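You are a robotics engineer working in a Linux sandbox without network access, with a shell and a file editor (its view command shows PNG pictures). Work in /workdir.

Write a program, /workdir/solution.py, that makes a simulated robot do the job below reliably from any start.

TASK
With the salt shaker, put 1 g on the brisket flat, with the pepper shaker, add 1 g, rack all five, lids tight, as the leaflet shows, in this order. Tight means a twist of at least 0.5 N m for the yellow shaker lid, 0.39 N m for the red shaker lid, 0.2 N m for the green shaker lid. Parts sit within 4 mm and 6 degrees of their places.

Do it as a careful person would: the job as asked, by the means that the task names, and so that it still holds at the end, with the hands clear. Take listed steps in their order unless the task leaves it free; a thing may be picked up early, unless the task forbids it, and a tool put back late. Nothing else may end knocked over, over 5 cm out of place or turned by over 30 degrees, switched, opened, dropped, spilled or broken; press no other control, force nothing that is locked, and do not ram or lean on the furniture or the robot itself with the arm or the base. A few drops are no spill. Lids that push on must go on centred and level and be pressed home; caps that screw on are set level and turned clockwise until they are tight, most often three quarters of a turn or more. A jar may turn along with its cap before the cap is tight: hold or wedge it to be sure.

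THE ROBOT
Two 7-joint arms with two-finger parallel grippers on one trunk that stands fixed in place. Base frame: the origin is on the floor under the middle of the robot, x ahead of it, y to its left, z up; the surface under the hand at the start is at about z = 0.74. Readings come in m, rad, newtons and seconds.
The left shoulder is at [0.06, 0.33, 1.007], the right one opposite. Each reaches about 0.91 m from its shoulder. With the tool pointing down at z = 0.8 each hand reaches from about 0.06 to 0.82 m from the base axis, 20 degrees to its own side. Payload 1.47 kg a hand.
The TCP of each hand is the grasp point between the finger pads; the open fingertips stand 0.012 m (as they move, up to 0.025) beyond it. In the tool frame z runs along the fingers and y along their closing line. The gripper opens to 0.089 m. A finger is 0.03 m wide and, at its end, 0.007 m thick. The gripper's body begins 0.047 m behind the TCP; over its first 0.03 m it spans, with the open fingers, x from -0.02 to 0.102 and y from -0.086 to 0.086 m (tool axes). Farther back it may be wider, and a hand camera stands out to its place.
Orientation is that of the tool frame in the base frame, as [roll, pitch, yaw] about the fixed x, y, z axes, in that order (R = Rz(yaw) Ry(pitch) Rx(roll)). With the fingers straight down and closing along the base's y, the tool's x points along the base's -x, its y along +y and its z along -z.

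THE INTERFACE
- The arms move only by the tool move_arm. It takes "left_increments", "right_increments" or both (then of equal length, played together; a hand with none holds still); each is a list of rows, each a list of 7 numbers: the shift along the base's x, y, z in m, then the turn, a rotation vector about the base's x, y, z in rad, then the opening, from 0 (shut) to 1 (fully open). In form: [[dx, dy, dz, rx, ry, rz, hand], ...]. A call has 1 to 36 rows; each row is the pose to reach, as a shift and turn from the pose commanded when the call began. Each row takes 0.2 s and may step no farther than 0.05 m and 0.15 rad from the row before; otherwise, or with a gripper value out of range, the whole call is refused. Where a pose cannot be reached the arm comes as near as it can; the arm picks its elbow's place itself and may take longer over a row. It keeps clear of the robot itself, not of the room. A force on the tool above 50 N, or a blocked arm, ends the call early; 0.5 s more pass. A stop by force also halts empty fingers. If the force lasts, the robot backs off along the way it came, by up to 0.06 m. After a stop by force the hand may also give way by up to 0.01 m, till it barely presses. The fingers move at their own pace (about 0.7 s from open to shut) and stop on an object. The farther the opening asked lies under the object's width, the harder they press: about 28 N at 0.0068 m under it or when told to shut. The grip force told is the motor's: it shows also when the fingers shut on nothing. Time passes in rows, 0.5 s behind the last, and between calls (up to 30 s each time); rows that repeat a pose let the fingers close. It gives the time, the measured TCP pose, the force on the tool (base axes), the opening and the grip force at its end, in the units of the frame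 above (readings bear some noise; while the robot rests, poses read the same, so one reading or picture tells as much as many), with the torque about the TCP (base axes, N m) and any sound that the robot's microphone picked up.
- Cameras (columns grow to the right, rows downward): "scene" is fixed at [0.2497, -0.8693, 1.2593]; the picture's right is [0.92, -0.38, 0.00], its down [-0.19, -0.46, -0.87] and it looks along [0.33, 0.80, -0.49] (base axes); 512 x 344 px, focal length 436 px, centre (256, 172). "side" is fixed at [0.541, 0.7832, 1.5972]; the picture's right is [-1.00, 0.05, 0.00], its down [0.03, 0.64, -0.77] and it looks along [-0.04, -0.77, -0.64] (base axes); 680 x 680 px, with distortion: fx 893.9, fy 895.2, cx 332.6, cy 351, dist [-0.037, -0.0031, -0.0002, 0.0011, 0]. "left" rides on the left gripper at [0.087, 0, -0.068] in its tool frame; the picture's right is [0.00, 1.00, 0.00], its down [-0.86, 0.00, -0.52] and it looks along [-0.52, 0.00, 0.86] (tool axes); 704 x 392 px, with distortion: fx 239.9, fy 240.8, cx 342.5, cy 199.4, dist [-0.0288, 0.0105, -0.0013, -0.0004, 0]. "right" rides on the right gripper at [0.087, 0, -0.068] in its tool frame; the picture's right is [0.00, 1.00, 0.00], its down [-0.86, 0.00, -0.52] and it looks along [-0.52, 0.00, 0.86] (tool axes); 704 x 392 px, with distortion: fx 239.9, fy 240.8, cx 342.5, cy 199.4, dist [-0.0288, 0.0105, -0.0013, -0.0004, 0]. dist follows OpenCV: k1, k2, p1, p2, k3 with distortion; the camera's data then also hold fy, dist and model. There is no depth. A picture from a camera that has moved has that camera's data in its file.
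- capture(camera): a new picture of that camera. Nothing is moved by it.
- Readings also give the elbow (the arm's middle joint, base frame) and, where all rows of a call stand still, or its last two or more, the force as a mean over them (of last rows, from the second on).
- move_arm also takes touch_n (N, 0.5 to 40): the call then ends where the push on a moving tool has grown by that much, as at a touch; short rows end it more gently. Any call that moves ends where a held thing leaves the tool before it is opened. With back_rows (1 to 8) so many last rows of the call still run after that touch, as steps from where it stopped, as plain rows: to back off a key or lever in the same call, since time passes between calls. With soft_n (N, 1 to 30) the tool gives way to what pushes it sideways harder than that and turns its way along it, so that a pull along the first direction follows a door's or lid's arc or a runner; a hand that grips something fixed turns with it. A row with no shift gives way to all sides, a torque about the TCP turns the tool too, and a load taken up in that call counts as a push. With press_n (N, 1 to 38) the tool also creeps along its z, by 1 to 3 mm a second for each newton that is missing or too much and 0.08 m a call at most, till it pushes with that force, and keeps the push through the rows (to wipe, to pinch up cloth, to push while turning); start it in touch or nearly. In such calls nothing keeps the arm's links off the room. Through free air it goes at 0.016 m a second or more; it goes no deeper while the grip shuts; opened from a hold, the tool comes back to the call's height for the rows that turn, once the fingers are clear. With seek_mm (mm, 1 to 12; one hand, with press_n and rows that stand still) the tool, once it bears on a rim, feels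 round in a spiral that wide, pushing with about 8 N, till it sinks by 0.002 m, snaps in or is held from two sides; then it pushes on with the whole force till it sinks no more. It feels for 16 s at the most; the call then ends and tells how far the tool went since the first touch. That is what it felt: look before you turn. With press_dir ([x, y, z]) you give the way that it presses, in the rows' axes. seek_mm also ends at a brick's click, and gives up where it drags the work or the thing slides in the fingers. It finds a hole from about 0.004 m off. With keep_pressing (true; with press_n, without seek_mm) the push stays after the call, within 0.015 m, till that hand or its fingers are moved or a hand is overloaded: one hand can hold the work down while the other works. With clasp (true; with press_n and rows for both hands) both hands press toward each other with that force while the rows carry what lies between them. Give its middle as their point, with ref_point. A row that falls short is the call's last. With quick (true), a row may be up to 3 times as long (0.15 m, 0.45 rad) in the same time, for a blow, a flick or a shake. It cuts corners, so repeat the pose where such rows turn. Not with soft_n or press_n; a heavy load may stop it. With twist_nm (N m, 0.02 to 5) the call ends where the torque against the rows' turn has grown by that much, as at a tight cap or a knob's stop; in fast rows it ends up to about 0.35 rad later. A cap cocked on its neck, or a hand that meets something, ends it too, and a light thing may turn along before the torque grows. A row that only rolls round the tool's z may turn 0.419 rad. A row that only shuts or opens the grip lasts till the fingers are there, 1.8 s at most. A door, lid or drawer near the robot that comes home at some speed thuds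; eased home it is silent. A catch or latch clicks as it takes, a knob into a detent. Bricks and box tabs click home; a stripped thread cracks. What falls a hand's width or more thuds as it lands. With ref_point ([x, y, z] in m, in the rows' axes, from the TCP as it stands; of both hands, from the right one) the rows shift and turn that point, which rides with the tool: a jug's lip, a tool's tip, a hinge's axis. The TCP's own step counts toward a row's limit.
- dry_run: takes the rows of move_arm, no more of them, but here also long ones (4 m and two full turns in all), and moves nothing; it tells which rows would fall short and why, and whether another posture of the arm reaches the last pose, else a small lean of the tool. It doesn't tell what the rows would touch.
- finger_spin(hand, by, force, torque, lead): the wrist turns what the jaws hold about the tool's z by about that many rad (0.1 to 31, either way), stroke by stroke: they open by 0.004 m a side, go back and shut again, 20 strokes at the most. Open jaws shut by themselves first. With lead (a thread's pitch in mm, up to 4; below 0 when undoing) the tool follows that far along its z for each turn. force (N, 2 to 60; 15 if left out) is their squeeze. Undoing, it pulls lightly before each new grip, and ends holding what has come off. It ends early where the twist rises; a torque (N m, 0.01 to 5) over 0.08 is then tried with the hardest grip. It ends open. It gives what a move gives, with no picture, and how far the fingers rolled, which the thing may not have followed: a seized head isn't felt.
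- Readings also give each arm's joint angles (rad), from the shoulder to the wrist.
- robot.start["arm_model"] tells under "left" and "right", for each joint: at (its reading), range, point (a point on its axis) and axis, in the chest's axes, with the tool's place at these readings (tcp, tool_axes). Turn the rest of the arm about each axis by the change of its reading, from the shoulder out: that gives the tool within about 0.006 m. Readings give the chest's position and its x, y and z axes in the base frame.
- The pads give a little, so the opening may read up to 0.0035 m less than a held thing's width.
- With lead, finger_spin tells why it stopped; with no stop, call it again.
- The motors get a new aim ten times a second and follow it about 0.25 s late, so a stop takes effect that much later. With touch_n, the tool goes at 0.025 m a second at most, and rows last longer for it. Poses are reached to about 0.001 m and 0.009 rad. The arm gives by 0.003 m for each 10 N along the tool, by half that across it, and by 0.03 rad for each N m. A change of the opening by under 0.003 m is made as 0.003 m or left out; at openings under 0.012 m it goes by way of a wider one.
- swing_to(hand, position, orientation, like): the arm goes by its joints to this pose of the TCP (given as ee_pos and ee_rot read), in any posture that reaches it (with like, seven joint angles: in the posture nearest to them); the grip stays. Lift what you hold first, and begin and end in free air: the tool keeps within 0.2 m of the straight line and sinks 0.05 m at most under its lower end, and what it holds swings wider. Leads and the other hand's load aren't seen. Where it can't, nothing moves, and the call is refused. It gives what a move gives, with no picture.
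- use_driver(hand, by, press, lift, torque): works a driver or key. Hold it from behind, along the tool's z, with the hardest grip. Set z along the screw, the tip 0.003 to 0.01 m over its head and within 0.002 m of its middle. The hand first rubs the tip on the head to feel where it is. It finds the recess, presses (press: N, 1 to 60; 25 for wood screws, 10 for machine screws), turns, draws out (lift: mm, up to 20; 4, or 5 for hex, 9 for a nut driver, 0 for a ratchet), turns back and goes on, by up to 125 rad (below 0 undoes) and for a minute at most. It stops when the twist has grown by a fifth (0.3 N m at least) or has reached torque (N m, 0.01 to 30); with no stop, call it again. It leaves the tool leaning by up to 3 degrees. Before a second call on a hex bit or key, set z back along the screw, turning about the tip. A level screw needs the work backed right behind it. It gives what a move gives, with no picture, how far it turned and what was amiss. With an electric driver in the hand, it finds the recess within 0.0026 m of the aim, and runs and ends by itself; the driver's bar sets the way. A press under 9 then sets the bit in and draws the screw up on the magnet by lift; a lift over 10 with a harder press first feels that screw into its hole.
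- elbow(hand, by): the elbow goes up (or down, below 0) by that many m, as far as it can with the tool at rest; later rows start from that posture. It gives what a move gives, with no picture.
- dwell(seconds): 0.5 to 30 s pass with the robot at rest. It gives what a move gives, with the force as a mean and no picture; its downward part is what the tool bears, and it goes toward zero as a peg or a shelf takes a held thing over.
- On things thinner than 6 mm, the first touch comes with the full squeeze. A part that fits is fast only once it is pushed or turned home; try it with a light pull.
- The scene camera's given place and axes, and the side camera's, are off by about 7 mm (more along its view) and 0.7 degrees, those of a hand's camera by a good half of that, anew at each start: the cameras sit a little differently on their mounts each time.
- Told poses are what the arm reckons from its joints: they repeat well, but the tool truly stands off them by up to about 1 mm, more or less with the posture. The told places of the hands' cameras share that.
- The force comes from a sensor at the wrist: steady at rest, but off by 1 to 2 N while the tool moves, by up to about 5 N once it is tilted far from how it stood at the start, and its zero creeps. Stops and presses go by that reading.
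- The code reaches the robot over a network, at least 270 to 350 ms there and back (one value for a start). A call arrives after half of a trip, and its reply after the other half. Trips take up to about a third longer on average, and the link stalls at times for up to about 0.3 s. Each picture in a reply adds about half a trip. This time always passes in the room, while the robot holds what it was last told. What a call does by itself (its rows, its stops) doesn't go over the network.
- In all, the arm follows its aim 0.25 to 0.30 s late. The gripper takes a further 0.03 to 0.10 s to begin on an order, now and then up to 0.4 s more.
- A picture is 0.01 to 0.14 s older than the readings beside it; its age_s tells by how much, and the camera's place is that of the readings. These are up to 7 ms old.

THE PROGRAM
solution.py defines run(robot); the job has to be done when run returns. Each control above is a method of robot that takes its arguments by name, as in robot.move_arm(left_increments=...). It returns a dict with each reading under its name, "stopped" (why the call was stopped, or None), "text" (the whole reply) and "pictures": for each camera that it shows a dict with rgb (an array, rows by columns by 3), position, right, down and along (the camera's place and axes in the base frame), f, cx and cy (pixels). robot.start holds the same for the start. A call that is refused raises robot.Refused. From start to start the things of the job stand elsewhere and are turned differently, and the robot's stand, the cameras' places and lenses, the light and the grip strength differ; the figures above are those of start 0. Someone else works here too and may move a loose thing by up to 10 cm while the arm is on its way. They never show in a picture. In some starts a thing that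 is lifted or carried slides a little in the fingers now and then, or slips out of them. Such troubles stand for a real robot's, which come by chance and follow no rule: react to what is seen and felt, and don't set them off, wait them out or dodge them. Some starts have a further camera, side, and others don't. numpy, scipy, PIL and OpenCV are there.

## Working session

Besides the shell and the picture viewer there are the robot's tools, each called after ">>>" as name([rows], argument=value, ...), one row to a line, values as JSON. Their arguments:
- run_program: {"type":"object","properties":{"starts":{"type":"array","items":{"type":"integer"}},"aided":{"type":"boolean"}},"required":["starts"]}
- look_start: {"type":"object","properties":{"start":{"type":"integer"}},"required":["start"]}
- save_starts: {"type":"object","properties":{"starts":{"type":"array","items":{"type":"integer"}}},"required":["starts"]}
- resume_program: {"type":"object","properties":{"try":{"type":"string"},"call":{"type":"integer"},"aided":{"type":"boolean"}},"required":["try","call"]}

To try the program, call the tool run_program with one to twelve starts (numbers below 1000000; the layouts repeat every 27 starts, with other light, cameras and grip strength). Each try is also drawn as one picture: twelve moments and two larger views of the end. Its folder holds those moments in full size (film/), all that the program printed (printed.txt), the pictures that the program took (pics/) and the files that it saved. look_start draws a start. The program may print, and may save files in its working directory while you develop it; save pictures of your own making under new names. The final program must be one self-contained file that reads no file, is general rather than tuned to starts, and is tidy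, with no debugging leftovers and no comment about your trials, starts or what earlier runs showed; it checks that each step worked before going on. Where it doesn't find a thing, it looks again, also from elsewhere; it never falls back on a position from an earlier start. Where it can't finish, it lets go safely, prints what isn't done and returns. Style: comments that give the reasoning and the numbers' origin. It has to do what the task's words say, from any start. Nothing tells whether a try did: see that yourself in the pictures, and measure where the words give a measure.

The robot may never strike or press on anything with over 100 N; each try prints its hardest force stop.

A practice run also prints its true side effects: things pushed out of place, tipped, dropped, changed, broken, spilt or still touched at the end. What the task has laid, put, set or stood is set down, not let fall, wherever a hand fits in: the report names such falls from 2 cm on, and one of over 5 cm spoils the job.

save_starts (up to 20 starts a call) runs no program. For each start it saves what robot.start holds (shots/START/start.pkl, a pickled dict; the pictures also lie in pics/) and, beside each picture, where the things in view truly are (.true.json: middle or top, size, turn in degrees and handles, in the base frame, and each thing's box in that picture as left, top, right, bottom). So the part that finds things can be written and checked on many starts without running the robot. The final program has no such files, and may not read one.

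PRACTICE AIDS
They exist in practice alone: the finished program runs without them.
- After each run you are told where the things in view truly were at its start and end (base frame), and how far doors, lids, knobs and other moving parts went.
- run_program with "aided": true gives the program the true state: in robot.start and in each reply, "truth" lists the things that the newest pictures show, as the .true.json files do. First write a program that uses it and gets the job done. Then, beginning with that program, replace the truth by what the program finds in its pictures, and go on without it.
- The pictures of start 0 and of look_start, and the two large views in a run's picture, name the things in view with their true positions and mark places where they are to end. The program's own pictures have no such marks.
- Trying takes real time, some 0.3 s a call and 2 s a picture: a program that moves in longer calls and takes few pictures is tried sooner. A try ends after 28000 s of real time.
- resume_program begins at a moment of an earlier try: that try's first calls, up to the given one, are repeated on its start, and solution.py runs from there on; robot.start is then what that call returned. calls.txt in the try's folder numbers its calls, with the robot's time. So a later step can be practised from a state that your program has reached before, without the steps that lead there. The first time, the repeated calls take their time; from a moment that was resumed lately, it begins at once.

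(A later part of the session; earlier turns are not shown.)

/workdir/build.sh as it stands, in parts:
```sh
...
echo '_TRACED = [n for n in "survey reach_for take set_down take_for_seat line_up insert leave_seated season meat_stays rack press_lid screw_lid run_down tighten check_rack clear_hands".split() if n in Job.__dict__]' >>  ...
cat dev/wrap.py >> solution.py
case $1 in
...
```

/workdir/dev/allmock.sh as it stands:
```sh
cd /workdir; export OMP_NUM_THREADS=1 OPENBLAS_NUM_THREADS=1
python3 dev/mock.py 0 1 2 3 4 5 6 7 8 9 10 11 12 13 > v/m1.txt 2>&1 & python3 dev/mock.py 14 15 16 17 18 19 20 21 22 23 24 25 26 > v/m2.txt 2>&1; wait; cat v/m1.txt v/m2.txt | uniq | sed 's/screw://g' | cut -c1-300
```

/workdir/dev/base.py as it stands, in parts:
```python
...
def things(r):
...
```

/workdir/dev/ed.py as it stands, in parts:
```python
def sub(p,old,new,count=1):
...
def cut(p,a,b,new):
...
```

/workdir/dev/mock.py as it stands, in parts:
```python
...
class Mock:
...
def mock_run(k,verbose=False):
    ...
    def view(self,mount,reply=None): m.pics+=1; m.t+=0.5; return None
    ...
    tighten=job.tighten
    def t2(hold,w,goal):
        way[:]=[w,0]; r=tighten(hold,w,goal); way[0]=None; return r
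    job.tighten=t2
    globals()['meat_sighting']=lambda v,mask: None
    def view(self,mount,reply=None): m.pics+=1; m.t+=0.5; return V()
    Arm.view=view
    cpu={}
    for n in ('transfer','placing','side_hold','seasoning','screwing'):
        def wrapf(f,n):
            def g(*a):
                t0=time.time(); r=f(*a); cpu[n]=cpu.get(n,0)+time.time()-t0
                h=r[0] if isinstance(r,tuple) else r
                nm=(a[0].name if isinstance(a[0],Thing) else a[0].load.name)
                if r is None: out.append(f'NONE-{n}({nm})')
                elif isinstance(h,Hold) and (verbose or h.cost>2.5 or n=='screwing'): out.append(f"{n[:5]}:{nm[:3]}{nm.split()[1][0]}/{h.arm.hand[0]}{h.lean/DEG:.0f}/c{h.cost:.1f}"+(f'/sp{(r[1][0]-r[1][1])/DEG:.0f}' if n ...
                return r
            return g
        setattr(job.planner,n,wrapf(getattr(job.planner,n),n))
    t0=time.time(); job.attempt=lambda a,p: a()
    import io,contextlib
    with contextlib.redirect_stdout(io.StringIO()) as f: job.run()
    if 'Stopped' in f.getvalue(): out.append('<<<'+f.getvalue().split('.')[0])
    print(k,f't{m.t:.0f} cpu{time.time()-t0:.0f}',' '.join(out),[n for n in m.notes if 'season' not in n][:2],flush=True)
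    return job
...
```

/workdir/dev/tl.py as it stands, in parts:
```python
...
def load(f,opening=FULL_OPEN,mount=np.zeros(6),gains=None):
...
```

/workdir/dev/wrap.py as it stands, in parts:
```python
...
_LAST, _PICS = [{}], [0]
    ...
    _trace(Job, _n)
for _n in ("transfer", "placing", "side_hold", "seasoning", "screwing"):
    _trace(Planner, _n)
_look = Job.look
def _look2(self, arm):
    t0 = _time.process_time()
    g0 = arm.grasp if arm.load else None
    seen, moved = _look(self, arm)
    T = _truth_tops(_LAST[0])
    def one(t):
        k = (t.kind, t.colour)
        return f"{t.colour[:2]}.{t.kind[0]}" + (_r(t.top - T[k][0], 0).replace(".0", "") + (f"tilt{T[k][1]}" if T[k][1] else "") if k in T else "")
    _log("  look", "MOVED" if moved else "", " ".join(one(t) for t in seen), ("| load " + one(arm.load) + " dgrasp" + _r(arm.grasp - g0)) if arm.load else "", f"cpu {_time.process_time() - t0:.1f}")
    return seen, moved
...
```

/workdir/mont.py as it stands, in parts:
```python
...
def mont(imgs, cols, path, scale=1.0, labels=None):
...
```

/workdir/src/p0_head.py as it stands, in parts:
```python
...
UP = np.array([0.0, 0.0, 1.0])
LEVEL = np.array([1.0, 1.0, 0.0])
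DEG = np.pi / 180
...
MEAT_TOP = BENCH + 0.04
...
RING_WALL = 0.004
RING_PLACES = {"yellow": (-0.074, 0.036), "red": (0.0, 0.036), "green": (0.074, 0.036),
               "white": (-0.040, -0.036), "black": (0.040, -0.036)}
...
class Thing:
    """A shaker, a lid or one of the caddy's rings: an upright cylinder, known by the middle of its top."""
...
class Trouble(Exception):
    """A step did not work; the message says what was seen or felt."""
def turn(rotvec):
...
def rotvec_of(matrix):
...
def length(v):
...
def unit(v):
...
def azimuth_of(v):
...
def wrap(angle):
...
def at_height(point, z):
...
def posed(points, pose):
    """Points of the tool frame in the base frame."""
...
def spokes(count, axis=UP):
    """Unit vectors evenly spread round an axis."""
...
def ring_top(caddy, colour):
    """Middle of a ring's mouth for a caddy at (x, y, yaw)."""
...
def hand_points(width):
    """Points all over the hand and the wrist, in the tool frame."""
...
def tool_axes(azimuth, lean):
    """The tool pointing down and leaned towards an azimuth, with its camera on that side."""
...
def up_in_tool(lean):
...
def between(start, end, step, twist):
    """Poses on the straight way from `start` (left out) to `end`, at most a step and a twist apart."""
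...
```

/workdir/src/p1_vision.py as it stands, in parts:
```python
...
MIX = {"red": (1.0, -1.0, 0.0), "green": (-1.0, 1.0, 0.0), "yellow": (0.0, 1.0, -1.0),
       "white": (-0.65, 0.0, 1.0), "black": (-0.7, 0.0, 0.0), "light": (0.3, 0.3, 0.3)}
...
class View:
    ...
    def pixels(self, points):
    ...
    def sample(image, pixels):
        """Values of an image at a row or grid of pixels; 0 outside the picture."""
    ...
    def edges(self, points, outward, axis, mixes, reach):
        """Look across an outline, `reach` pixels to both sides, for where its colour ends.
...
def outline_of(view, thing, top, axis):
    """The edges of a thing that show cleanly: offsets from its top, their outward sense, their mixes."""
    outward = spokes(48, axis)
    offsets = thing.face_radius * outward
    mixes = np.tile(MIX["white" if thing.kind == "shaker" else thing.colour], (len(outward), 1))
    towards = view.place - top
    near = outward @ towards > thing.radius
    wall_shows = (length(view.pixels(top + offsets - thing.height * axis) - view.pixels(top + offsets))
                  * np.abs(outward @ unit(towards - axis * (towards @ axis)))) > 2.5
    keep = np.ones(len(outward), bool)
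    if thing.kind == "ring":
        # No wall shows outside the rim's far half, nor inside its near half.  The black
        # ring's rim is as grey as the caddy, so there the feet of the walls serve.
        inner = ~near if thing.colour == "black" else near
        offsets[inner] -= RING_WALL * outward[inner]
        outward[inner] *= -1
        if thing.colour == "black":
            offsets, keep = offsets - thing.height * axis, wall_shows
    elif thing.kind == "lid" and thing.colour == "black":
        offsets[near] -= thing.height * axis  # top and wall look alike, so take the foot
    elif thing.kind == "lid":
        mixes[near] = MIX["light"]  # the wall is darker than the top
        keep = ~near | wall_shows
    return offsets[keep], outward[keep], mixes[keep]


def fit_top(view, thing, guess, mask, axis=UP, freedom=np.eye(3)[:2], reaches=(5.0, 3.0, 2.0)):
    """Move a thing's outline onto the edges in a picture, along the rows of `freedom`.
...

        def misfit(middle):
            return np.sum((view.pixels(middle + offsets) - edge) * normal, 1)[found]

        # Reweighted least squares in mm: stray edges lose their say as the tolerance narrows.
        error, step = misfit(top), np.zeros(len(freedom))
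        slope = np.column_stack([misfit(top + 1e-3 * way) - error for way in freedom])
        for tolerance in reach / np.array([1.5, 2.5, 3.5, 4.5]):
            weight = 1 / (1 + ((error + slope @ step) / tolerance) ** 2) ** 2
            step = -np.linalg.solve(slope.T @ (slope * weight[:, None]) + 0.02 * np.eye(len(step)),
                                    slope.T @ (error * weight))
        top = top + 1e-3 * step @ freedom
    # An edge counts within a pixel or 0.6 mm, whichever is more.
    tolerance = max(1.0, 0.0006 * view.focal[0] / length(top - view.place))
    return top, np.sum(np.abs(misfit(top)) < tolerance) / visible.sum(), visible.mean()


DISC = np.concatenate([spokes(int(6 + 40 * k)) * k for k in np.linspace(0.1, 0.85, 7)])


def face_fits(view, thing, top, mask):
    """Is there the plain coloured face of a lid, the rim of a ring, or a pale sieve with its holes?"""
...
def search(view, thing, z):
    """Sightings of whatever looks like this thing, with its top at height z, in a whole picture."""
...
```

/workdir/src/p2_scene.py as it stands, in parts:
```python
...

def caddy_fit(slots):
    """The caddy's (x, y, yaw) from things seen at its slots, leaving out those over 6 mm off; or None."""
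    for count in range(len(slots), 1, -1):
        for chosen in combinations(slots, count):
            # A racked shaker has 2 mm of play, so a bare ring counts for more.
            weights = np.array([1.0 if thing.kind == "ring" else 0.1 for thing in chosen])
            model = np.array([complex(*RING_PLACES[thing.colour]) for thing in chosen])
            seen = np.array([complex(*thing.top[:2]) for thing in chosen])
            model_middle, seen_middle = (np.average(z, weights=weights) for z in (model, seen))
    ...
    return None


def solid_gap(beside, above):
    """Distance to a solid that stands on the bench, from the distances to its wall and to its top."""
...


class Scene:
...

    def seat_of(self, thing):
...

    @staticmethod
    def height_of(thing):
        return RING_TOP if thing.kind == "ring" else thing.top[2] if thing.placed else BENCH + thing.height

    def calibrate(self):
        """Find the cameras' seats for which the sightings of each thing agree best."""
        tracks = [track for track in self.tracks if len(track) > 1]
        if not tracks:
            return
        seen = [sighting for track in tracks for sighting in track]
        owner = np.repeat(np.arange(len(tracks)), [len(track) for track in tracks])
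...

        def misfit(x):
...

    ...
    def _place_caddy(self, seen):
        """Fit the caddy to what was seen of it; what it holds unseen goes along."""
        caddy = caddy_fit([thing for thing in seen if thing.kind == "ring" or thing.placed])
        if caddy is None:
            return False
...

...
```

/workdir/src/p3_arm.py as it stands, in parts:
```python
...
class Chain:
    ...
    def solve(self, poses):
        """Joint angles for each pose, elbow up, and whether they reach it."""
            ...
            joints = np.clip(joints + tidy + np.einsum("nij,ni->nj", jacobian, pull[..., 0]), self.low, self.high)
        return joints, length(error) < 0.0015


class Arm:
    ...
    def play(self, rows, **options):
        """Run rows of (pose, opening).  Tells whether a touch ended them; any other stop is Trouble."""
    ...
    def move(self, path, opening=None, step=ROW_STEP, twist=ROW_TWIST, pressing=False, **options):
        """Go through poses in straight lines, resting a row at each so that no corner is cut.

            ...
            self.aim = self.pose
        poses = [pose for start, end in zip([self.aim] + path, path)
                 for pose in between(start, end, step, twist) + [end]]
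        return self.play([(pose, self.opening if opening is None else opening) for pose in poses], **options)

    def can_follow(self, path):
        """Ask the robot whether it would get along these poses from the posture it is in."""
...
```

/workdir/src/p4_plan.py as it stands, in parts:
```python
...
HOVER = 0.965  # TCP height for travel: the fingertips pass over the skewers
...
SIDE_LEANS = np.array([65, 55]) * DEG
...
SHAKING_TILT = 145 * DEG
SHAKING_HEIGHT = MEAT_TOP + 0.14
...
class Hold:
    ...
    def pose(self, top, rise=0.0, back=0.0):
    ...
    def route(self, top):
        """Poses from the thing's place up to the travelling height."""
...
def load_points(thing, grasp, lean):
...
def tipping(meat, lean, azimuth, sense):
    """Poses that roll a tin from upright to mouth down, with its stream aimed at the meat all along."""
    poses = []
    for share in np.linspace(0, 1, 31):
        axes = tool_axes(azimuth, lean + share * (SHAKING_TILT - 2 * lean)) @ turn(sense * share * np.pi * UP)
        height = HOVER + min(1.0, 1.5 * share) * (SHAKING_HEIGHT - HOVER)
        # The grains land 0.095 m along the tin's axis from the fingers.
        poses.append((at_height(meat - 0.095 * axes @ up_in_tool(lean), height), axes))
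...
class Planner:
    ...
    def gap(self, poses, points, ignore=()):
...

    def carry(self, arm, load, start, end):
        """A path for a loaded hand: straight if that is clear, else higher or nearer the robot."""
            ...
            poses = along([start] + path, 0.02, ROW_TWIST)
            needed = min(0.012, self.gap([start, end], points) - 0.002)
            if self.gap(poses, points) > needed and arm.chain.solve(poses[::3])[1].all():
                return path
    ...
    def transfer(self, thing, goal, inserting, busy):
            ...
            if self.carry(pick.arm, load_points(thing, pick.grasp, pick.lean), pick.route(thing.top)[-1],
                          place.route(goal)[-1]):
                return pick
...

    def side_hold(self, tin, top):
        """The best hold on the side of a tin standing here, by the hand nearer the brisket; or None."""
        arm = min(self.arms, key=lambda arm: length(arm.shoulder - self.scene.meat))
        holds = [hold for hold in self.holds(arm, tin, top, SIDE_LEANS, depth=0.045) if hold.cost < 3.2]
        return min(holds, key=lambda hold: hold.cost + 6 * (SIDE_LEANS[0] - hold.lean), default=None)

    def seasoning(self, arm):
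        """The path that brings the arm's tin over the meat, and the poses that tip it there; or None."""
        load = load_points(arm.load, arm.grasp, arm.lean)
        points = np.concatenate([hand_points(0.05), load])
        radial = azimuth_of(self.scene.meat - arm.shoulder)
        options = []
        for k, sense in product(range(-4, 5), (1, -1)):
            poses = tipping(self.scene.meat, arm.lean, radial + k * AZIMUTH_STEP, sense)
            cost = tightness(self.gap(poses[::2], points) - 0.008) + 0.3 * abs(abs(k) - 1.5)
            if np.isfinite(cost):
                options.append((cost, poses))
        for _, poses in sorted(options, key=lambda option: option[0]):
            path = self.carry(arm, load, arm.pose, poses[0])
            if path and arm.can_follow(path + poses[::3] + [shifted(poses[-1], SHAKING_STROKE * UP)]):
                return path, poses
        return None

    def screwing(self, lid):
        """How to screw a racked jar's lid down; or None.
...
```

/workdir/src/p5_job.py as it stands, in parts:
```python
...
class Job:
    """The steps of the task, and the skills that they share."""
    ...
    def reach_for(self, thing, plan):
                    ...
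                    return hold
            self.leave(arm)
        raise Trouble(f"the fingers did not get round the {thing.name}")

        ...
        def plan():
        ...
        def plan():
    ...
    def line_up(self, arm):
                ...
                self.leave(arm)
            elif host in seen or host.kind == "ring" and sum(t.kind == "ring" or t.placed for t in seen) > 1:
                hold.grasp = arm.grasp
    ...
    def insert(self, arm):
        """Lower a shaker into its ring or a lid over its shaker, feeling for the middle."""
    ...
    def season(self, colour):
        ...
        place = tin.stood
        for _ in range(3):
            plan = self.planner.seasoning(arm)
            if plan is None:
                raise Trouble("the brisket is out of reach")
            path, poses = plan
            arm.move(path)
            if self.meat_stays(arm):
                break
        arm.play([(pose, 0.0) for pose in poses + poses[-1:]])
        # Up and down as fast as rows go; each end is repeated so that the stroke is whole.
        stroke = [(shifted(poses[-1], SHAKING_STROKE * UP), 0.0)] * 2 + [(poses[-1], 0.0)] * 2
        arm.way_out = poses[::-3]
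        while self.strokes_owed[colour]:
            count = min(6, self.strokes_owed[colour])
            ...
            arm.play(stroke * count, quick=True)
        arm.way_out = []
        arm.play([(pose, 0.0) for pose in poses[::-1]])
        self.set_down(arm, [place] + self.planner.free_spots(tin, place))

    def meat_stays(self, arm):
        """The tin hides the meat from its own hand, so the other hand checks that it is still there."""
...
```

```bash
cd /workdir; cat > dev/lg.sh <<'E'
#!/bin/bash
# lg.sh RUN 'start-regex' N : N lines of the log from the first match
grep -m1 -A$3 -- "$2" /workdir/runs/$1/log.txt | cut -c1-${4:-190} | sed 's/   */ /g; s/stopped in row \([0-9]*\).*/STOP\1/'
E
chmod +x dev/lg.sh; awk '/^> screw_lid yellow/,0' runs/022_start29/log.txt | grep -E "capture|look|^!|Hold" | head -24 | cut -c1-200; grep -E "^< tighten|^> (season|rack|screw_lid|press)" runs/022_start{29,32}/log.txt | cut -d/ -f2- | cut -c1-70 | tr '\n' ';' | sed 's/022_start..\/log.txt://g'; echo;  awk '/^> rack black/,0' runs/022_start32/log.txt | grep -E "capture|look|^!|Hold" | head -20 | cut -c1-200; ls runs/022_start29/pics | head -4
```

```text
< transfer Hold(left lean 25 az -18 ret 0.0 cost 0.00) cpu 0.8
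< transfer Hold(left lean 25 az -18 ret 0.0 cost 0.00) cpu 1.1
  317 capture left #53
  look  re.l[-1,-1,0] ye.l[-0,-1,0] bl.l[1,-1,1] wh.r[-0,-1,0] ye.s[-1,-1,-0]  cpu 0.1
  319 capture left #54
  look  ye.l[-0,-0,0]  cpu 0.1
< reach_for Hold(left lean 25 az -18 ret 0.0 cost 0.00) cpu 1.4
  323 capture left #55
  look  re.l[-1,-1,0] bl.l[1,-1,1] wh.r[-0,-1,0] ye.s[-1,-1,-0] | load ye.l[-0,0,0] dgrasp[0.0,0.0,0.0] cpu 0.2
< placing (Hold(left lean 25 az -62 ret 0.07 cost 0.78),_) cpu 0.1
  326 capture left #56
  look  re.l[-1,-1,0] bl.l[1,-2,1] bl.r[-0,-2,0] wh.r[-1,-1,0] ye.s[-1,-0,-0] wh.s[-1,-1,0] | load ye.l[-1,0,-2] dgrasp[-1.2,0.7,1.5] cpu 0.2
  328 capture left #57
  look  re.l[-1,-1,0] bl.r[-0,-1,0] wh.r[-1,-1,0] ye.s[-1,-0,-0] wh.s[-1,-1,0] | load ye.l[-1,-0,-4] dgrasp[-0.9,0.0,1.6] cpu 0.2
< line_up Hold(left lean 25 az -62 ret 0.07 cost 0.78) cpu 0.5
< insert Hold(left lean 25 az -62 ret 0.07 cost 0.78) cpu 0.6
  334 capture left #58
  look  re.l[-1,-1,0] bl.l[1,-1,1] bl.r[-0,-2,0] wh.r[-0,-1,0] wh.s[-1,-1,0]  cpu 0.2
! leave_seated: the yellow lid does not show at its seat
! screw_lid: the yellow lid does not show at its seat
  337 capture left #59
  340 capture left #60
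  343 capture left #61
  346 capture left #62
> season white t58;> season black t140;> rack green t216;> rack red t250;> rack yellow t299;> screw_lid green t349;< tighten 0.288 cpu 0.1;> screw_lid red t490;< tighten 0.497 cpu 0.1;> screw_lid yellow t644;> screw_lid yellow t745;> screw_lid yellow t823;> screw_lid yellow t905;> screw_lid yellow t982;> season white t55;> season black t138;> rack green t206;> rack red t241;> rack yellow t274;> screw_lid green t307;< tighten 0.309 cpu 0.1;> screw_lid red t479;< tighten 0.707 cpu 0.1;> screw_lid yellow t644;< tighten 0.623 cpu 0.1;> rack black t817;> rack black t912;> rack black t1017;> rack black t1122;> rack black t1228;
< transfer Hold(right lean 0 az 34 ret 0.0 cost 0.00) cpu 2.2
< transfer Hold(right lean 0 az 34 ret 0.0 cost 0.00) cpu 2.2
  401 capture right #61
  look  bl.r[1,0,0] bl.s[1,-0,0] wh.s[1,0,0]  cpu 0.1
  403 capture right #62
  look  bl.s[1,-1,0] wh.s[1,-0,0]  cpu 0.1
< reach_for Hold(right lean 0 az 34 ret 0.0 cost 0.00) cpu 2.5
  407 capture right #63
  look  bl.r[1,0,0] wh.s[1,1,0] | load bl.s[-0,-2,-0]tilt1 dgrasp[-0.5,0.5,-0.0] cpu 0.2
< placing (Hold(right lean -0 az 1 ret 0.07 cost 0.33),_) cpu 0.1
  410 capture right #64
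  look  bl.l[0,1,0] wh.l[0,0,0] wh.r[1,0,0] | load bl.s[-0,-1,1] dgrasp[0.2,-0.2,-0.0] cpu 0.2
! line_up: the black ring is not where it was
! insert: the black ring is not where it was
! rack: the black ring is not where it was
< placing (Hold(right lean -0 az 29 ret 0.0 cost 0.13),_) cpu 0.2
  413 capture right #65
  look  wh.s[1,0,0] | load bl.s[1,-1,0] dgrasp[0.2,0.3,-0.0] cpu 0.2
  423 capture left #66
  426 capture left #67
000_left.json
000_left.png
000_right.json
000_right.png
```

```bash
cd /workdir; ls runs/022_start29/pics | grep png | sed -n '56,62p' | tr '\n' ' '; ls runs/022_start32/pics | grep png | sed -n '64,68p' | tr '\n' ' '; cat > dev/pv.py <<'E'
# pv.py scale cols RUN:N ... -> v/a.png (N = capture number)
import sys,glob,cv2; sys.path.insert(0,'/workdir')
from mont import mont
def pic(a):
    r,n=a.split(':'); fs=[f for f in sorted(glob.glob(f'/workdir/runs/{r}/pics/*.png')) if not f.split('/')[-1].startswith('000')]
    return fs[int(n)-1]
if __name__=='__main__':
    fs=[pic(a) for a in sys.argv[3:]]; print([f.split('/')[-1] for f in fs])
    mont([cv2.imread(f) for f in fs],int(sys.argv[2]),'/workdir/v/a.png',scale=float(sys.argv[1]),labels=sys.argv[3:])
E
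python3 dev/pv.py 1 2 022_start29:57 022_start29:58 022_start32:63 022_start32:64
```

```text
304_right.png 363_left.png 365_left.png 369_left.png 372_left.png 374_left.png 380_left.png 397_right.png 452_right.png 454_right.png 458_right.png 461_right.png ['374_left.png', '380_left.png', '458_right.png', '461_right.png']
```

View /workdir/v/a.png

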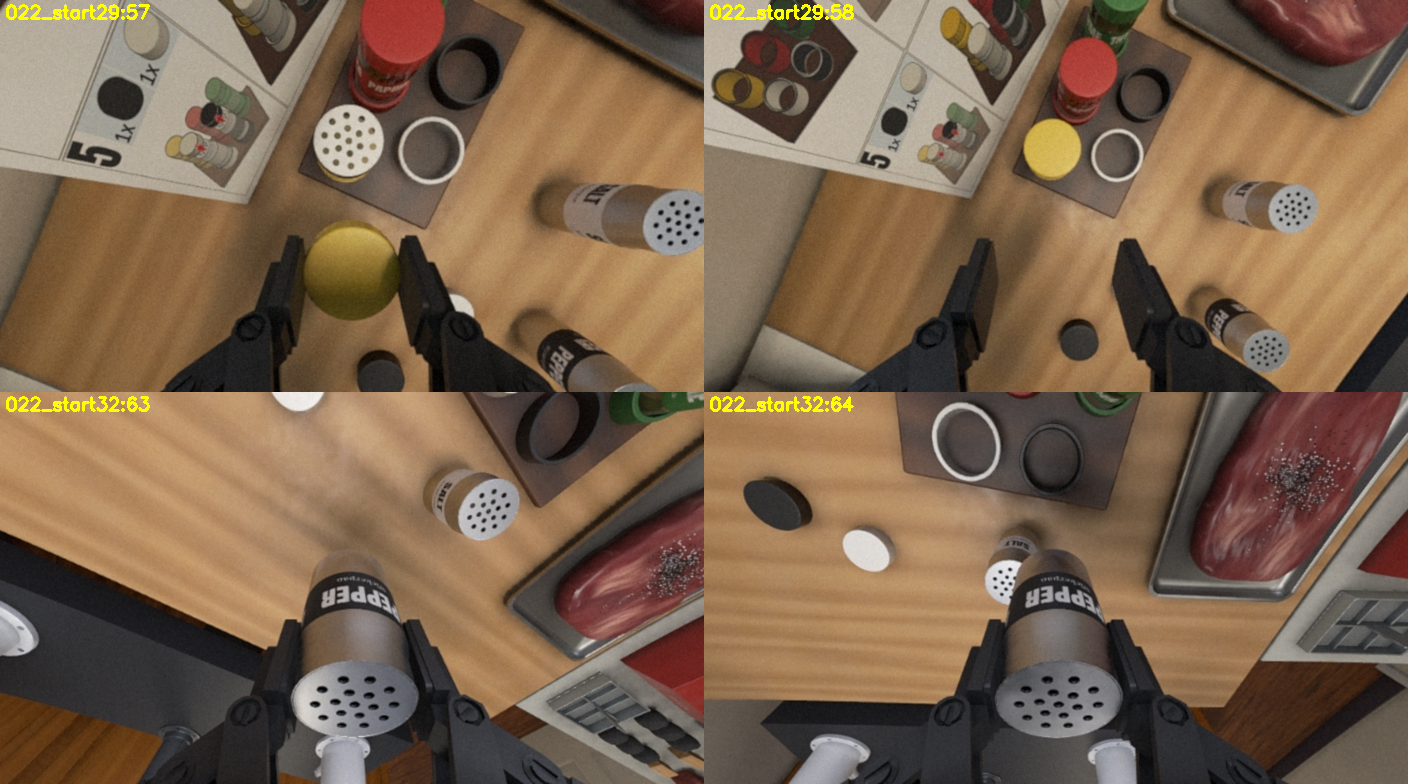

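```bash
cd /workdir; python3 - <<'E'
p='dev/wrap.py'; s=open(p).read()
s=s.replace('''    seen, moved = _look(self, arm)
''','''    _state(self, arm)
    seen, moved = _look(self, arm)
''').replace('''_look = Job.look''','''import json as _json
_STATE = open("state.txt", "w")
def _state(job, arm):
    sc = job.scene
    L = lambda v: None if v is None else np.asarray(v).tolist()
    print(_json.dumps({"n": _PICS[0] + 1, "hand": arm.hand, "pose": [L(arm.pose[0]), L(arm.pose[1])], "width": arm.width, "gains": L(arm.gains),
                       "load": arm.load and [arm.load.kind, arm.load.colour], "grasp": L(arm.grasp), "lean": arm.lean,
                       "things": [[t.kind, t.colour, L(t.top), t.placed, t.held] for t in sc.things.values()],
                       "mounts": {h: L(v) for h, v in sc.mounts.items()}, "caddy": L(sc.caddy), "meat": L(sc.meat)}), file=_STATE, flush=True)
_look = Job.look''')
s=s.replace('''    def one(t):
''','''    print(_json.dumps({"truth": _PICS[0], "T": [[*k, v[0].tolist(), v[1]] for k, v in T.items()]}), file=_STATE, flush=True)
    def one(t):
''')
open(p,'w').write(s)
E
grep -h take_in runs/022_start29/log.txt | head -2 | cut -c1-900;  grep -h take_in runs/022_start32/log.txt | sed -n 2p | cut -c1-900
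```

```text
  take_in missing [] cpu 14.8 {'thyme shaker': '[407.0,89.0,840.0]', 'paprika shaker': '[858.0,157.0,840.0]', 'garlic shaker': '[541.0,-64.0,840.0]', 'pepper shaker': '[438.0,-12.0,835.0]', 'salt shaker': '[496.0,-148.0,835.0]', 'green lid': '[681.0,10.0,757.0]', 'red lid': '[698.0,105.0,757.0]', 'yellow lid': '[767.0,96.0,757.0]', 'black lid': '[576.0,118.0,757.0]', 'white lid': '[547.0,16.0,757.0]'} caddy [ 0.69880109 -0.16278855 -1.51072621] meat [ 0.5435912 -0.4104092  0.78     ] mounts {'left': '[-4.0,-1.1,-0.3,2.0,1.3,-0.2]', 'right': '[2.9,-1.6,4.2,3.1,1.2,1.8]'}
  take_in missing [] cpu 8.4 {'thyme shaker': '[740.0,-234.0,852.0]', 'paprika shaker': '[733.0,-160.0,852.0]', 'garlic shaker': '[729.0,-86.0,852.0]', 'pepper shaker': '[437.0,-11.0,835.0]', 'salt shaker': '[496.0,-148.0,835.0]', 'green lid': '[740.0,-234.0,855.0]', 'red lid': '[734.0,-160.0,855.0]', 'yellow lid': '[730.0,-86.0,856.0]', 'black lid': '[576.0,118.0,757.0]', 'white lid': '[548.0,16.0,757.0]'} caddy [ 0.6986667  -0.16266685 -1.50626871] meat [ 0.54365199 -0.41042995  0.78      ] mounts {'left': '[-4.0,-1.2,-0.4,2.1,1.2,-0.4]', 'right': '[3.2,-1.7,4.5,3.0,0.4,2.3]'}
  take_in missing [] cpu 8.8 {'thyme shaker': '[754.0,-192.0,852.0]', 'paprika shaker': '[765.0,-119.0,852.0]', 'garlic shaker': '[774.0,-46.0,852.0]', 'pepper shaker': '[571.0,-199.0,835.0]', 'salt shaker': '[587.0,-112.0,835.0]', 'green lid': '[753.0,-192.0,855.0]', 'red lid': '[763.0,-119.0,855.0]', 'yellow lid': '[774.0,-45.0,856.0]', 'black lid': '[631.0,160.0,757.0]', 'white lid': '[581.0,75.0,757.0]'} caddy [ 0.72752136 -0.11300955 -1.71626263] meat [ 0.6643151  -0.38993544  0.78      ] mounts {'left': '[6.2,-0.4,-5.8,-4.7,1.4,-2.6]', 'right': '[-5.7,2.0,2.5,-3.7,11.2,-7.5]'}
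```

```bash
cd /workdir; cat >> dev/tl.py <<'E'
sys.path.insert(0,'/workdir/dev')
from pv import pic
def draw_fit(view,thing,top,axis=UP,mask=None,size=70,zoom=4,reach=3.0):
    mask=view.clear if mask is None else mask
    c=view.pixels(top); half=int(max(size,1.6*length(view.pixels(top+thing.radius*spokes(8))-c).max())); zoom=max(1,int(round(size*zoom/half)))
    im=np.uint8(np.clip(view.rgb,0,255))[...,::-1]; M=np.float32([[zoom,0,zoom*(half-c[0])],[0,zoom,zoom*(half-c[1])]])
    im=cv2.warpAffine(im,M,(2*half*zoom,2*half*zoom),flags=cv2.INTER_CUBIC); P=lambda p:tuple(np.rint(M@[*p,1]).astype(int))
    offsets,outward,mixes=outline_of(view,thing,top,axis)
    if len(offsets):
        edge,normal,found=view.edges(top+offsets,outward,axis,mixes,reach); vis=view.sample(mask,view.pixels(top+offsets))>0
        for p,e,f,v in zip(view.pixels(top+offsets),edge,found,vis):
            cv2.circle(im,P(p),1,(255,0,0) if v else (128,128,128),-1)
            if f and v: cv2.circle(im,P(e),2,(0,255,0) if length(e-p)<1 else (0,0,255),1)
    return cv2.resize(im,(2*size*4,2*size*4),interpolation=cv2.INTER_AREA)
E
cat > dev/t_d.py <<'E'
exec(open('/workdir/dev/tl.py').read())
ims=[]
v=load(pic('022_start29:58'),0.06,np.array([-4.0,-1.2,-0.4,2.1,1.2,-0.4])*1e-3); t=Thing('lid','yellow',np.array([0.7295,-0.0865,0.856]),True)
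print(fit_top(v,t,t.top,v.clear,reaches=(5,3,2)),face_fits(v,t,t.top,v.clear)); ims.append(draw_fit(v,t,t.top,size=50))
v=load(pic('022_start32:64'),0.05,np.array([-5.7,2.0,2.5,-3.7,11.2,-7.5])*1e-3); t=Thing('ring','black',ring_top([ 0.72752136,-0.11300955,-1.71626263],'black'))
print(fit_top(v,t,t.top,v.clear,reaches=(5,3,2)),face_fits(v,t,t.top,v.clear)); ims.append(draw_fit(v,t,t.top,size=50))
mont(ims,2,'v/a.png')
E
python3 dev/t_d.py
```

```text
(array([ 0.7293, -0.0883,  0.856 ]), np.float64(0.5625), np.float64(1.0)) True
(array([ 0.6885, -0.1488,  0.774 ]), np.float64(0.6666666666666666), np.float64(1.0)) True
```

View /workdir/v/a.png

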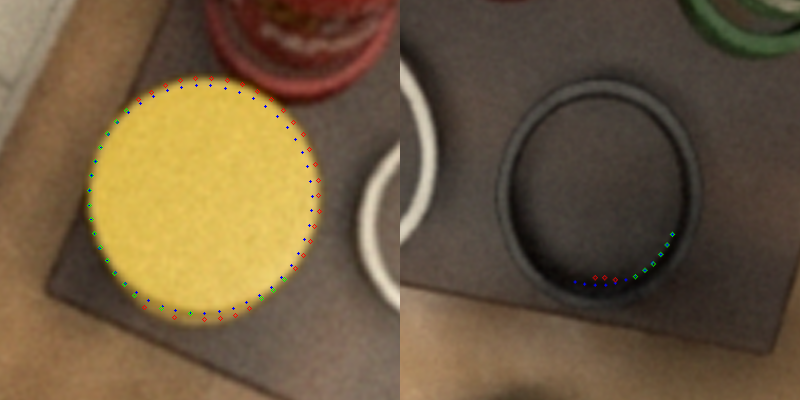

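```bash
cd /workdir; python3 - <<'E'
import sys; sys.path.insert(0,'dev')
from ed import *
cut(1,"        def misfit(middle):","DISC =",'''        def misfit(middle):
            return np.sum((view.pixels(middle + offsets) - edge) * normal, 1)[found]

        # Reweighted least squares in mm: stray edges lose their say as the tolerance narrows.
        # Blur and shade swell or shrink a whole outline by up to a pixel; that is the last unknown.
        error, step = misfit(top), np.zeros(len(freedom) + 1)
        slope = np.column_stack([misfit(top + 1e-3 * way) - error for way in freedom] + [np.ones(len(error))])
        for tolerance in reach / np.array([1.2, 2.0, 3.0, 4.0]):
            weight = 1 / (1 + ((error + slope @ step) / tolerance) ** 2) ** 2
            step = -np.linalg.solve(slope.T @ (slope * weight[:, None]) + np.diag([0.02] * len(freedom) + [4.0]),
                                    slope.T @ (error * weight))
        top = top + 1e-3 * step[:-1] @ freedom
    # An edge counts within a pixel or 0.6 mm, whichever is more.
    tolerance = max(1.0, 0.0006 * view.focal[0] / length(top - view.place))
    return top, np.sum(np.abs(misfit(top) + np.clip(step[-1], -1, 1)) < tolerance) / visible.sum(), visible.mean()


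''')
E
cat > dev/t_br.py <<'E'
exec(open('/workdir/dev/tl.py').read())
import re,ast
orig=outline_of
def rim_outline(both):
    def f(view,thing,top,axis):
        o=spokes(48,axis); towards=view.place-top; mix=np.tile(MIX['light'],(48,1))*1.1
        side=o@unit(towards-axis*(towards@axis))*length(towards-axis*(towards@axis))
        outer=side>thing.radius-both; inner=side<thing.radius-RING_WALL+both
        return np.r_[thing.radius*o[outer],(thing.radius-RING_WALL)*o[inner]],np.r_[o[outer],-o[inner]],np.r_[mix[outer],mix[inner]]
    return f
res={}
for run,s,nmax in (('022_start27',0,99),('022_start29',2,58),('022_start32',5,66),('022_start41',14,99)):
    L=[l for l in open(f'runs/{run}/log.txt') if 'take_in' in l][0]; M=ast.literal_eval(L.split('mounts ')[1]); M={h:np.array(ast.literal_eval(v))*1e-3 for h,v in M.items()}
    cad=np.array(re.search(r'caddy \[(.*?)\]',L)[1].split(),float)
    fs=[f for f in sorted(glob.glob(f'runs/{run}/pics/*t.png'))][:nmax]
    for f in fs:
        v=load(f,0.06,M['left' if 'left' in f else 'right']); t=Thing('ring','black',ring_top(cad,'black')); w=Thing('ring','white',ring_top(cad,'white'))
        tw=v.place-t.top
        if length(tw*LEVEL)>1.7*tw[2]: continue
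        outline_of=orig; wt,wm,wv=fit_top(v,w,w.top,v.clear)
        if wm<0.8 or wv<0.9: continue
        row=[]
        for nm,o in (('feet',orig),('rim0',rim_outline(0.0)),('rim2',rim_outline(0.02)),('rim5',rim_outline(0.05))):
            outline_of=o; top,m,vis=fit_top(v,t,t.top+[0.0015,-0.0015,0],v.clear); e=(top-t.top-(wt-w.top))[:2]*1e3
            row.append((m,vis,length(e)))
        if min(r[1] for r in row[1:])>0.9: res[f]=(np.degrees(np.arctan2(length(tw*LEVEL),tw[2])),row,run[-2:])
for lo,hi in ((0,15),(15,30),(30,45),(45,60)):
    R=np.array([r[1] for r in res.values() if lo<=r[0]<hi])
    print(lo,hi,len(R),[f"{nm}: ok {np.mean(R[:,k,0]>0.68):.2f} err {np.median(R[R[:,k,0]>0.68,k,2]):.1f}/{np.max(R[R[:,k,0]>0.68,k,2],initial=0):.1f}" for k,nm in enumerate(('feet','rim0','rim2','rim5'))],'either',np.mean((R[:,0,0]>.68)|(R[:,1,0]>.68)).round(2))
E
python3 dev/t_d.py; python3 dev/t_br.py 2>&1 | grep -v Warn
```

```text
(array([ 0.729 , -0.0874,  0.856 ]), np.float64(0.9791666666666666), np.float64(1.0)) True
(array([ 0.6885, -0.1489,  0.774 ]), np.float64(0.6666666666666666), np.float64(1.0)) True
0 15 14 ['feet: ok 0.79 err 0.3/0.9', 'rim0: ok 1.00 err 0.2/0.7', 'rim2: ok 1.00 err 0.3/0.7', 'rim5: ok 0.71 err 0.3/0.5'] either 1.0
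15 30 21 ['feet: ok 0.95 err 0.6/1.1', 'rim0: ok 0.90 err 0.3/0.9', 'rim2: ok 0.90 err 0.3/0.9', 'rim5: ok 0.90 err 0.4/0.9'] either 0.95
30 45 34 ['feet: ok 0.97 err 0.9/1.3', 'rim0: ok 0.94 err 0.5/3.4', 'rim2: ok 0.94 err 0.4/3.3', 'rim5: ok 0.94 err 0.5/3.4'] either 0.97
45 60 20 ['feet: ok 0.90 err 1.1/1.6', 'rim0: ok 0.95 err 1.0/2.0', 'rim2: ok 0.95 err 1.0/2.0', 'rim5: ok 0.95 err 1.0/1.8'] either 1.0
```

```bash
cd /workdir; python3 - <<'E'
import sys; sys.path.insert(0,'dev')
from ed import *
cut(1,"        # No wall shows outside the rim's far half","    elif thing.kind == \"lid\" and",'''        # No wall shows outside the rim's far half, nor inside its near half.  The black
        # ring's rim is as grey as the caddy, so there the edges to its darker walls serve.
        inner = ~near if thing.colour == "black" else near
        offsets[inner] -= RING_WALL * outward[inner]
        outward[inner] *= -1
        if thing.colour == "black":
            mixes[:] = MIX["light"]
''')
E
cat > dev/t_tip.py <<'E'
src=open('/workdir/dev/mock.py').read().split("if __name__")[0]; exec(src)
m=Mock(0); ch=m.chain['right']; sh=ch.points[0]
def tip(meat,lean,az,sense,endlean):
    roll=np.arccos(np.clip((np.cos(SHAKING_TILT)-np.cos(lean)*np.cos(endlean))/(np.sin(lean)*np.sin(endlean)),-1,1)); out=[]
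    for share in np.linspace(0,1,31):
        axes=tool_axes(az,lean+share*(endlean-lean))@turn(sense*share*roll*UP)
        out.append((at_height(meat-0.095*axes@up_in_tool(lean),HOVER+min(1,1.5*share)*(SHAKING_HEIGHT-HOVER)),axes))
    return out
for meat in ([0.555,-0.49],[0.66,-0.39],[0.6,-0.31]):
  meat=at_height(meat,MEAT_TOP); rad=azimuth_of(meat-sh)
  for el in (80,):
    for k in (-5,-4,-3,-2,2,3,4,5):
        for sense in (1,-1):
            P=tip(meat,65*DEG,rad+k*15*DEG,sense,el*DEG); q,ok=ch.solve(P)
            if ok.all() and np.abs(np.diff(q,axis=0)).max()<0.5: print(meat[:2],el,k,sense,'jump %.2f'%np.abs(np.diff(q,axis=0)).max(),'q0',q[0].round(1),'q1',q[-1].round(1),'min q6 %.2f'%q[:,5].min(),'q4 max %.2f'%q[:,3].max(),'wrist',posed(-0.25*UP,P[-1]).round(2))
E
python3 dev/t_tip.py
```

```text
[ 0.555 -0.49 ] 80 -5 -1 jump 0.11 q0 [ 0.1  0.3 -0.   2.  -1.1  1.4  2.3] q1 [ 0.1  0.5 -0.   2.  -1.4  1.5 -0.7] min q6 1.40 q4 max 2.31 wrist [ 0.56 -0.3   0.96]
[ 0.555 -0.49 ] 80 -4 -1 jump 0.11 q0 [ 0.1  0.1 -0.   2.2 -1.3  1.2  2.2] q1 [ 0.   0.4  0.   2.2 -1.6  1.3 -0.6] min q6 1.17 q4 max 2.48 wrist [ 0.51 -0.3   0.96]
[ 0.555 -0.49 ] 80 -3 -1 jump 0.11 q0 [-0.   0.   0.   2.4 -1.6  0.9  2.2] q1 [-0.1  0.3  0.   2.3 -1.9  1.1 -0.5] min q6 0.91 q4 max 2.56 wrist [ 0.47 -0.32  0.96]
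[ 0.555 -0.49 ] 80 3 1 jump 0.11 q0 [-0.6  0.  -0.   2.4  1.6  0.9 -2.2] q1 [-0.6  0.3 -0.   2.3  1.9  1.1  0.5] min q6 0.91 q4 max 2.56 wrist [ 0.38 -0.58  0.96]
[ 0.555 -0.49 ] 80 4 1 jump 0.11 q0 [-0.7  0.1  0.   2.2  1.3  1.2 -2.2] q1 [-0.6  0.4 -0.   2.2  1.6  1.3  0.6] min q6 1.17 q4 max 2.48 wrist [ 0.41 -0.62  0.96]
[ 0.555 -0.49 ] 80 5 1 jump 0.11 q0 [-0.7  0.3  0.   2.   1.1  1.4 -2.3] q1 [-0.7  0.5  0.   2.   1.4  1.5  0.7] min q6 1.40 q4 max 2.31 wrist [ 0.45 -0.65  0.96]
[ 0.66 -0.39] 80 -5 -1 jump 0.12 q0 [ 0.3  0.5 -0.   1.6 -1.1  1.4  2.1] q1 [ 0.2  0.7 -0.   1.6 -1.4  1.5 -0.8] min q6 1.38 q4 max 2.02 wrist [ 0.63 -0.2   0.96]
[ 0.66 -0.39] 80 -4 -1 jump 0.11 q0 [ 0.2  0.4 -0.   1.9 -1.3  1.1  2.2] q1 [ 0.2  0.6 -0.   1.8 -1.6  1.3 -0.7] min q6 1.13 q4 max 2.19 wrist [ 0.58 -0.22  0.96]
[ 0.66 -0.39] 80 -3 -1 jump 0.11 q0 [ 0.2  0.2 -0.   2.1 -1.6  0.9  2.2] q1 [ 0.2  0.5 -0.1  2.  -1.9  1.1 -0.6] min q6 0.87 q4 max 2.27 wrist [ 0.54 -0.24  0.96]
[ 0.66 -0.39] 80 3 1 jump 0.11 q0 [-0.3  0.2  0.   2.1  1.6  0.9 -2.2] q1 [-0.4  0.5  0.1  2.   1.9  1.1  0.6] min q6 0.87 q4 max 2.27 wrist [ 0.51 -0.51  0.96]
[ 0.66 -0.39] 80 4 1 jump 0.11 q0 [-0.4  0.4  0.   1.9  1.3  1.1 -2.2] q1 [-0.4  0.6  0.   1.8  1.6  1.3  0.7] min q6 1.13 q4 max 2.19 wrist [ 0.55 -0.55  0.96]
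[ 0.66 -0.39] 80 5 1 jump 0.12 q0 [-0.5  0.5  0.   1.6  1.1  1.4 -2.1] q1 [-0.4  0.7  0.   1.6  1.4  1.5  0.8] min q6 1.38 q4 max 2.02 wrist [ 0.59 -0.57  0.96]
[ 0.6  -0.31] 80 -5 -1 jump 0.11 q0 [ 0.4  0.4 -0.   1.9 -1.1  1.4  2.2] q1 [ 0.4  0.5 -0.   1.9 -1.4  1.5 -0.7] min q6 1.39 q4 max 2.25 wrist [ 0.54 -0.13  0.96]
[ 0.6  -0.31] 80 -4 -1 jump 0.11 q0 [ 0.4  0.2 -0.   2.1 -1.3  1.2  2.2] q1 [ 0.3  0.4 -0.   2.1 -1.6  1.3 -0.6] min q6 1.16 q4 max 2.41 wrist [ 0.5  -0.15  0.96]
[ 0.6  -0.31] 80 -3 -1 jump 0.11 q0 [ 0.3  0.1  0.   2.3 -1.6  0.9  2.2] q1 [ 0.3  0.3 -0.   2.2 -1.9  1.1 -0.6] min q6 0.90 q4 max 2.49 wrist [ 0.46 -0.18  0.96]
[ 0.6  -0.31] 80 3 1 jump 0.11 q0 [-0.2  0.1 -0.   2.3  1.6  0.9 -2.2] q1 [-0.2  0.3  0.   2.2  1.9  1.1  0.6] min q6 0.90 q4 max 2.49 wrist [ 0.47 -0.45  0.96]
[ 0.6  -0.31] 80 4 1 jump 0.11 q0 [-0.3  0.2  0.   2.1  1.3  1.2 -2.2] q1 [-0.3  0.4  0.   2.1  1.6  1.3  0.6] min q6 1.16 q4 max 2.41 wrist [ 0.51 -0.48  0.96]
[ 0.6  -0.31] 80 5 1 jump 0.11 q0 [-0.4  0.4  0.   1.9  1.1  1.4 -2.2] q1 [-0.3  0.5  0.   1.9  1.4  1.5  0.7] min q6 1.39 q4 max 2.25 wrist [ 0.56 -0.5   0.96]
```

```bash
cd /workdir; python3 - <<'E'
import sys; sys.path.insert(0,'dev')
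from ed import *
sub(3,'''        return joints, length(error) < 0.0015
''','''        # With the wrist nearly straight, joints 5 and 7 whirl round and run into their ends.
        return joints, (length(error) < 0.0015) & (joints[:, 5] > 0.3)
''')
sub(4,"arm.chain.solve(poses[::3])[1].all()","arm.chain.solve(poses[::2])[1].all()")
cut(4,"    def side_hold(self","    def screwing(",'''    def side_hold(self, tin, top):
        """The best hold on the side of a tin standing here from which it can be tipped; or None."""
        arm = min(self.arms, key=lambda arm: length(arm.shoulder - self.scene.meat))
        holds = [hold for hold in self.holds(arm, tin, top, SIDE_LEANS, depth=0.045, every=True) if hold.cost < 3.2]
        holds.sort(key=lambda hold: hold.cost + 6 * (SIDE_LEANS[0] - hold.lean))
        return next((hold for hold in holds[:6]
                     if any(self.seasonings(arm, tin, hold.grasp, hold.lean, hold.route(top)[-1]))), None)

    def seasonings(self, arm, tin, grasp, lean, start):
        """Ways to season from this pose: the path over the meat, and the poses that tip the tin there."""
        load = load_points(tin, grasp, lean)
        # Held across the arm's line, the wrist stays bent and has its half turn to give.
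        side = np.sign(np.cross(start[0] - arm.shoulder, start[1][:, 2])[2])
        for across in (60, 45, 75, 90):
            azimuth = azimuth_of(self.scene.meat - arm.shoulder) + side * across * DEG
            poses = tipping(self.scene.meat, lean, azimuth, side)
            if (self.gap(poses[::2], np.concatenate([hand_points(0.05), load]), (tin,)) > 0.015
                    and arm.chain.solve(poses[::3])[1].all()):
                path = self.carry(arm, load, start, poses[0], (tin,))
                if path:
                    yield path, poses

''')
sub(4,"def carry(self, arm, load, start, end):","def carry(self, arm, load, start, end, ignore=()):")
sub(4,"self.gap([start, end], points) - 0.002","self.gap([start, end], points, ignore) - 0.002")
sub(4,"self.gap(poses, points) > needed","self.gap(poses, points, ignore) > needed")
sub(4,"place.route(goal)[-1]):","place.route(goal)[-1], (thing,)):")
cut(5,"        for _ in range(3):\n            plan = self.planner.seasoning","        # Up and down as fast",'''        for _ in range(3):
            plans = self.planner.seasonings(arm, tin, arm.grasp, arm.lean, arm.pose)
            path, poses = next((plan for plan in plans if arm.can_follow(plan[0] + plan[1][::3])), (None, None))
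            if not path:
                raise Trouble("the brisket is out of reach")
            arm.move(path)
            if self.meat_stays(arm):
                break
        arm.way_out = poses[::-1]
        arm.play([(pose, 0.0) for pose in poses + poses[-1:]])
''')
sub(5,"        arm.way_out = poses[::-3]\n","")
sub(5,'''        arm.way_out = []
        arm.play([(pose, 0.0) for pose in poses[::-1]])
''','''        self.leave(arm)
''')
cut(5,"    @staticmethod\n    def leave(arm):","    @staticmethod\n    def pinch",'''    @staticmethod
    def leave(arm):
        """Go the arm's way out, from its nearest pose on."""
        path, arm.way_out = arm.way_out, []
        if path:
            position, axes = arm.pose
            nearest = np.argmin([length(p - position) + 0.1 * length(rotvec_of(r @ axes.T)) for p, r in path])
            arm.move(path[nearest:])

''')
sub(3,'''        poses = [pose for start, end in zip([self.aim] + path, path)
                 for pose in between(start, end, step, twist) + [end]]
''','''        poses = []
        for start, end in zip([self.aim] + path, path):
            leg = between(start, end, step, twist)
            poses += leg + [end] * (len(leg) > 1 or end is path[-1])
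''')
sub(3,"resting a row at each so that no corner is cut","resting a row after each leg so that no corner is cut")
# caddy: keep the known turn unless it has been moved
cut(2,"def caddy_fit(slots):","def solid_gap",'''def caddy_fit(slots, known):
    """The caddy's (x, y, yaw) from things seen at its slots, leaving out those over 6 mm off; or None.

    Its known yaw counts for as much as two rings would, unless it has clearly been turned.
    """
    for count in range(len(slots), 1, -1):
        for chosen in combinations(slots, count):
            # A racked shaker has 2 mm of play, so a bare ring counts for more.
            weights = np.array([1.0 if thing.kind == "ring" else 0.1 for thing in chosen])
            model = np.array([complex(*RING_PLACES[thing.colour]) for thing in chosen])
            seen = np.array([complex(*thing.top[:2]) for thing in chosen])
            model_middle, seen_middle = (np.average(z, weights=weights) for z in (model, seen))
            pointer = np.sum(weights * (seen - seen_middle) * np.conj(model - model_middle))
            if known is not None and abs(wrap(np.angle(pointer) - known[2])) < 3 * DEG:
                pointer += 2 * 0.04 ** 2 * np.exp(1j * known[2])
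            middle = seen_middle - pointer / abs(pointer) * model_middle
            if np.abs(middle + pointer / abs(pointer) * model - seen).max() < 0.006:
                return np.array([middle.real, middle.imag, np.angle(pointer)])
    return None


''')
sub(2,'''if thing.kind == "ring" or thing.placed])
''','''if thing.kind == "ring" or thing.placed], self.caddy)
''')
sub(5,'''sum(t.kind == "ring" or t.placed for t in seen) > 1:''','''any(t.kind == "ring" or t.placed for t in seen):''')
E
sed -i "s/'side_hold','seasoning','screwing'/'side_hold','screwing'/" dev/mock.py; sed -i 's/"side_hold", "seasoning", "screwing"/"side_hold", "screwing"/' dev/wrap.py
sed -i "s/if r is None: out.append(f'NONE-{n}({nm})')/if r is None: out.append(f'NONE-{n}({nm})') if f'NONE-{n}({nm})' not in out else 0/; s/\[n for n in m.notes if 'season' not in n\]/m.notes/; s/h.cost>2.5 or n=='screwing'/h.cost>2.5/" dev/mock.py
bash dev/allmock.sh
```

```text
Still running in the background as job /tmp/bash_jobs.1000/ca30f1b0cc29 (pid 4402).
```

```bash
cat /tmp/bash_jobs.1000/ca30f1b0cc29/std*
```

```text
0 t809 cpu44  []
1 t848 cpu65 NONE-side_hold(salt shaker) side_:sals/r55/c2.8 []
2 t822 cpu55  []
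3 t820 cpu51  []
4 t814 cpu52  ['unreached set_down/move [ 0.5243 -0.1115  0.7847]']
5 t890 cpu56 NONE-transfer(thyme shaker) NONE-transfer(green lid) []
6 t823 cpu54  ['unreached set_down/move [ 0.4118 -0.2206  0.7847]']
7 t804 cpu41  []
8 t822 cpu50  []
9 t283 cpu19 NONE-transfer(green lid) <<<Stopped, no hand gets at the green lid ['unreached set_down/move [ 0.4628 -0.1673  0.7847]']
10 t812 cpu52 trans:grel/r25/c2.7 trans:grel/r25/c2.7 []
11 t850 cpu48 NONE-transfer(thyme shaker) []
12 t822 cpu46  []
13 t800 cpu43  []
14 t817 cpu47  ['unreached insert/move [ 0.5338 -0.0712  0.8631]']
15 t826 cpu54 side_:sals/r55/c3.0 side_:sals/r55/c3.0 placi:sals/r55/c3.0 side_:peps/r55/c2.7 side_:peps/r55/c2.7 []
16 t817 cpu56  []
17 t804 cpu51  []
18 t813 cpu54  []
19 t815 cpu57 trans:grel/r15/c3.2 trans:grel/r15/c3.2 []
20 t856 cpu57 NONE-transfer(thyme shaker) trans:grel/r35/c2.7 trans:grel/r35/c2.7 []
21 t818 cpu42  ['unreached set_down/move [0.4394 0.0099 0.7847]']
22 t850 cpu66 NONE-side_hold(salt shaker) side_:sals/r65/c2.7 []
23 t818 cpu49  []
24 t838 cpu48 NONE-transfer(green lid) trans:grel/l35/c2.8 []
25 t814 cpu51  []
26 t819 cpu43  ['unreached set_down/move [ 0.5033 -0.0571  0.7847]']
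```

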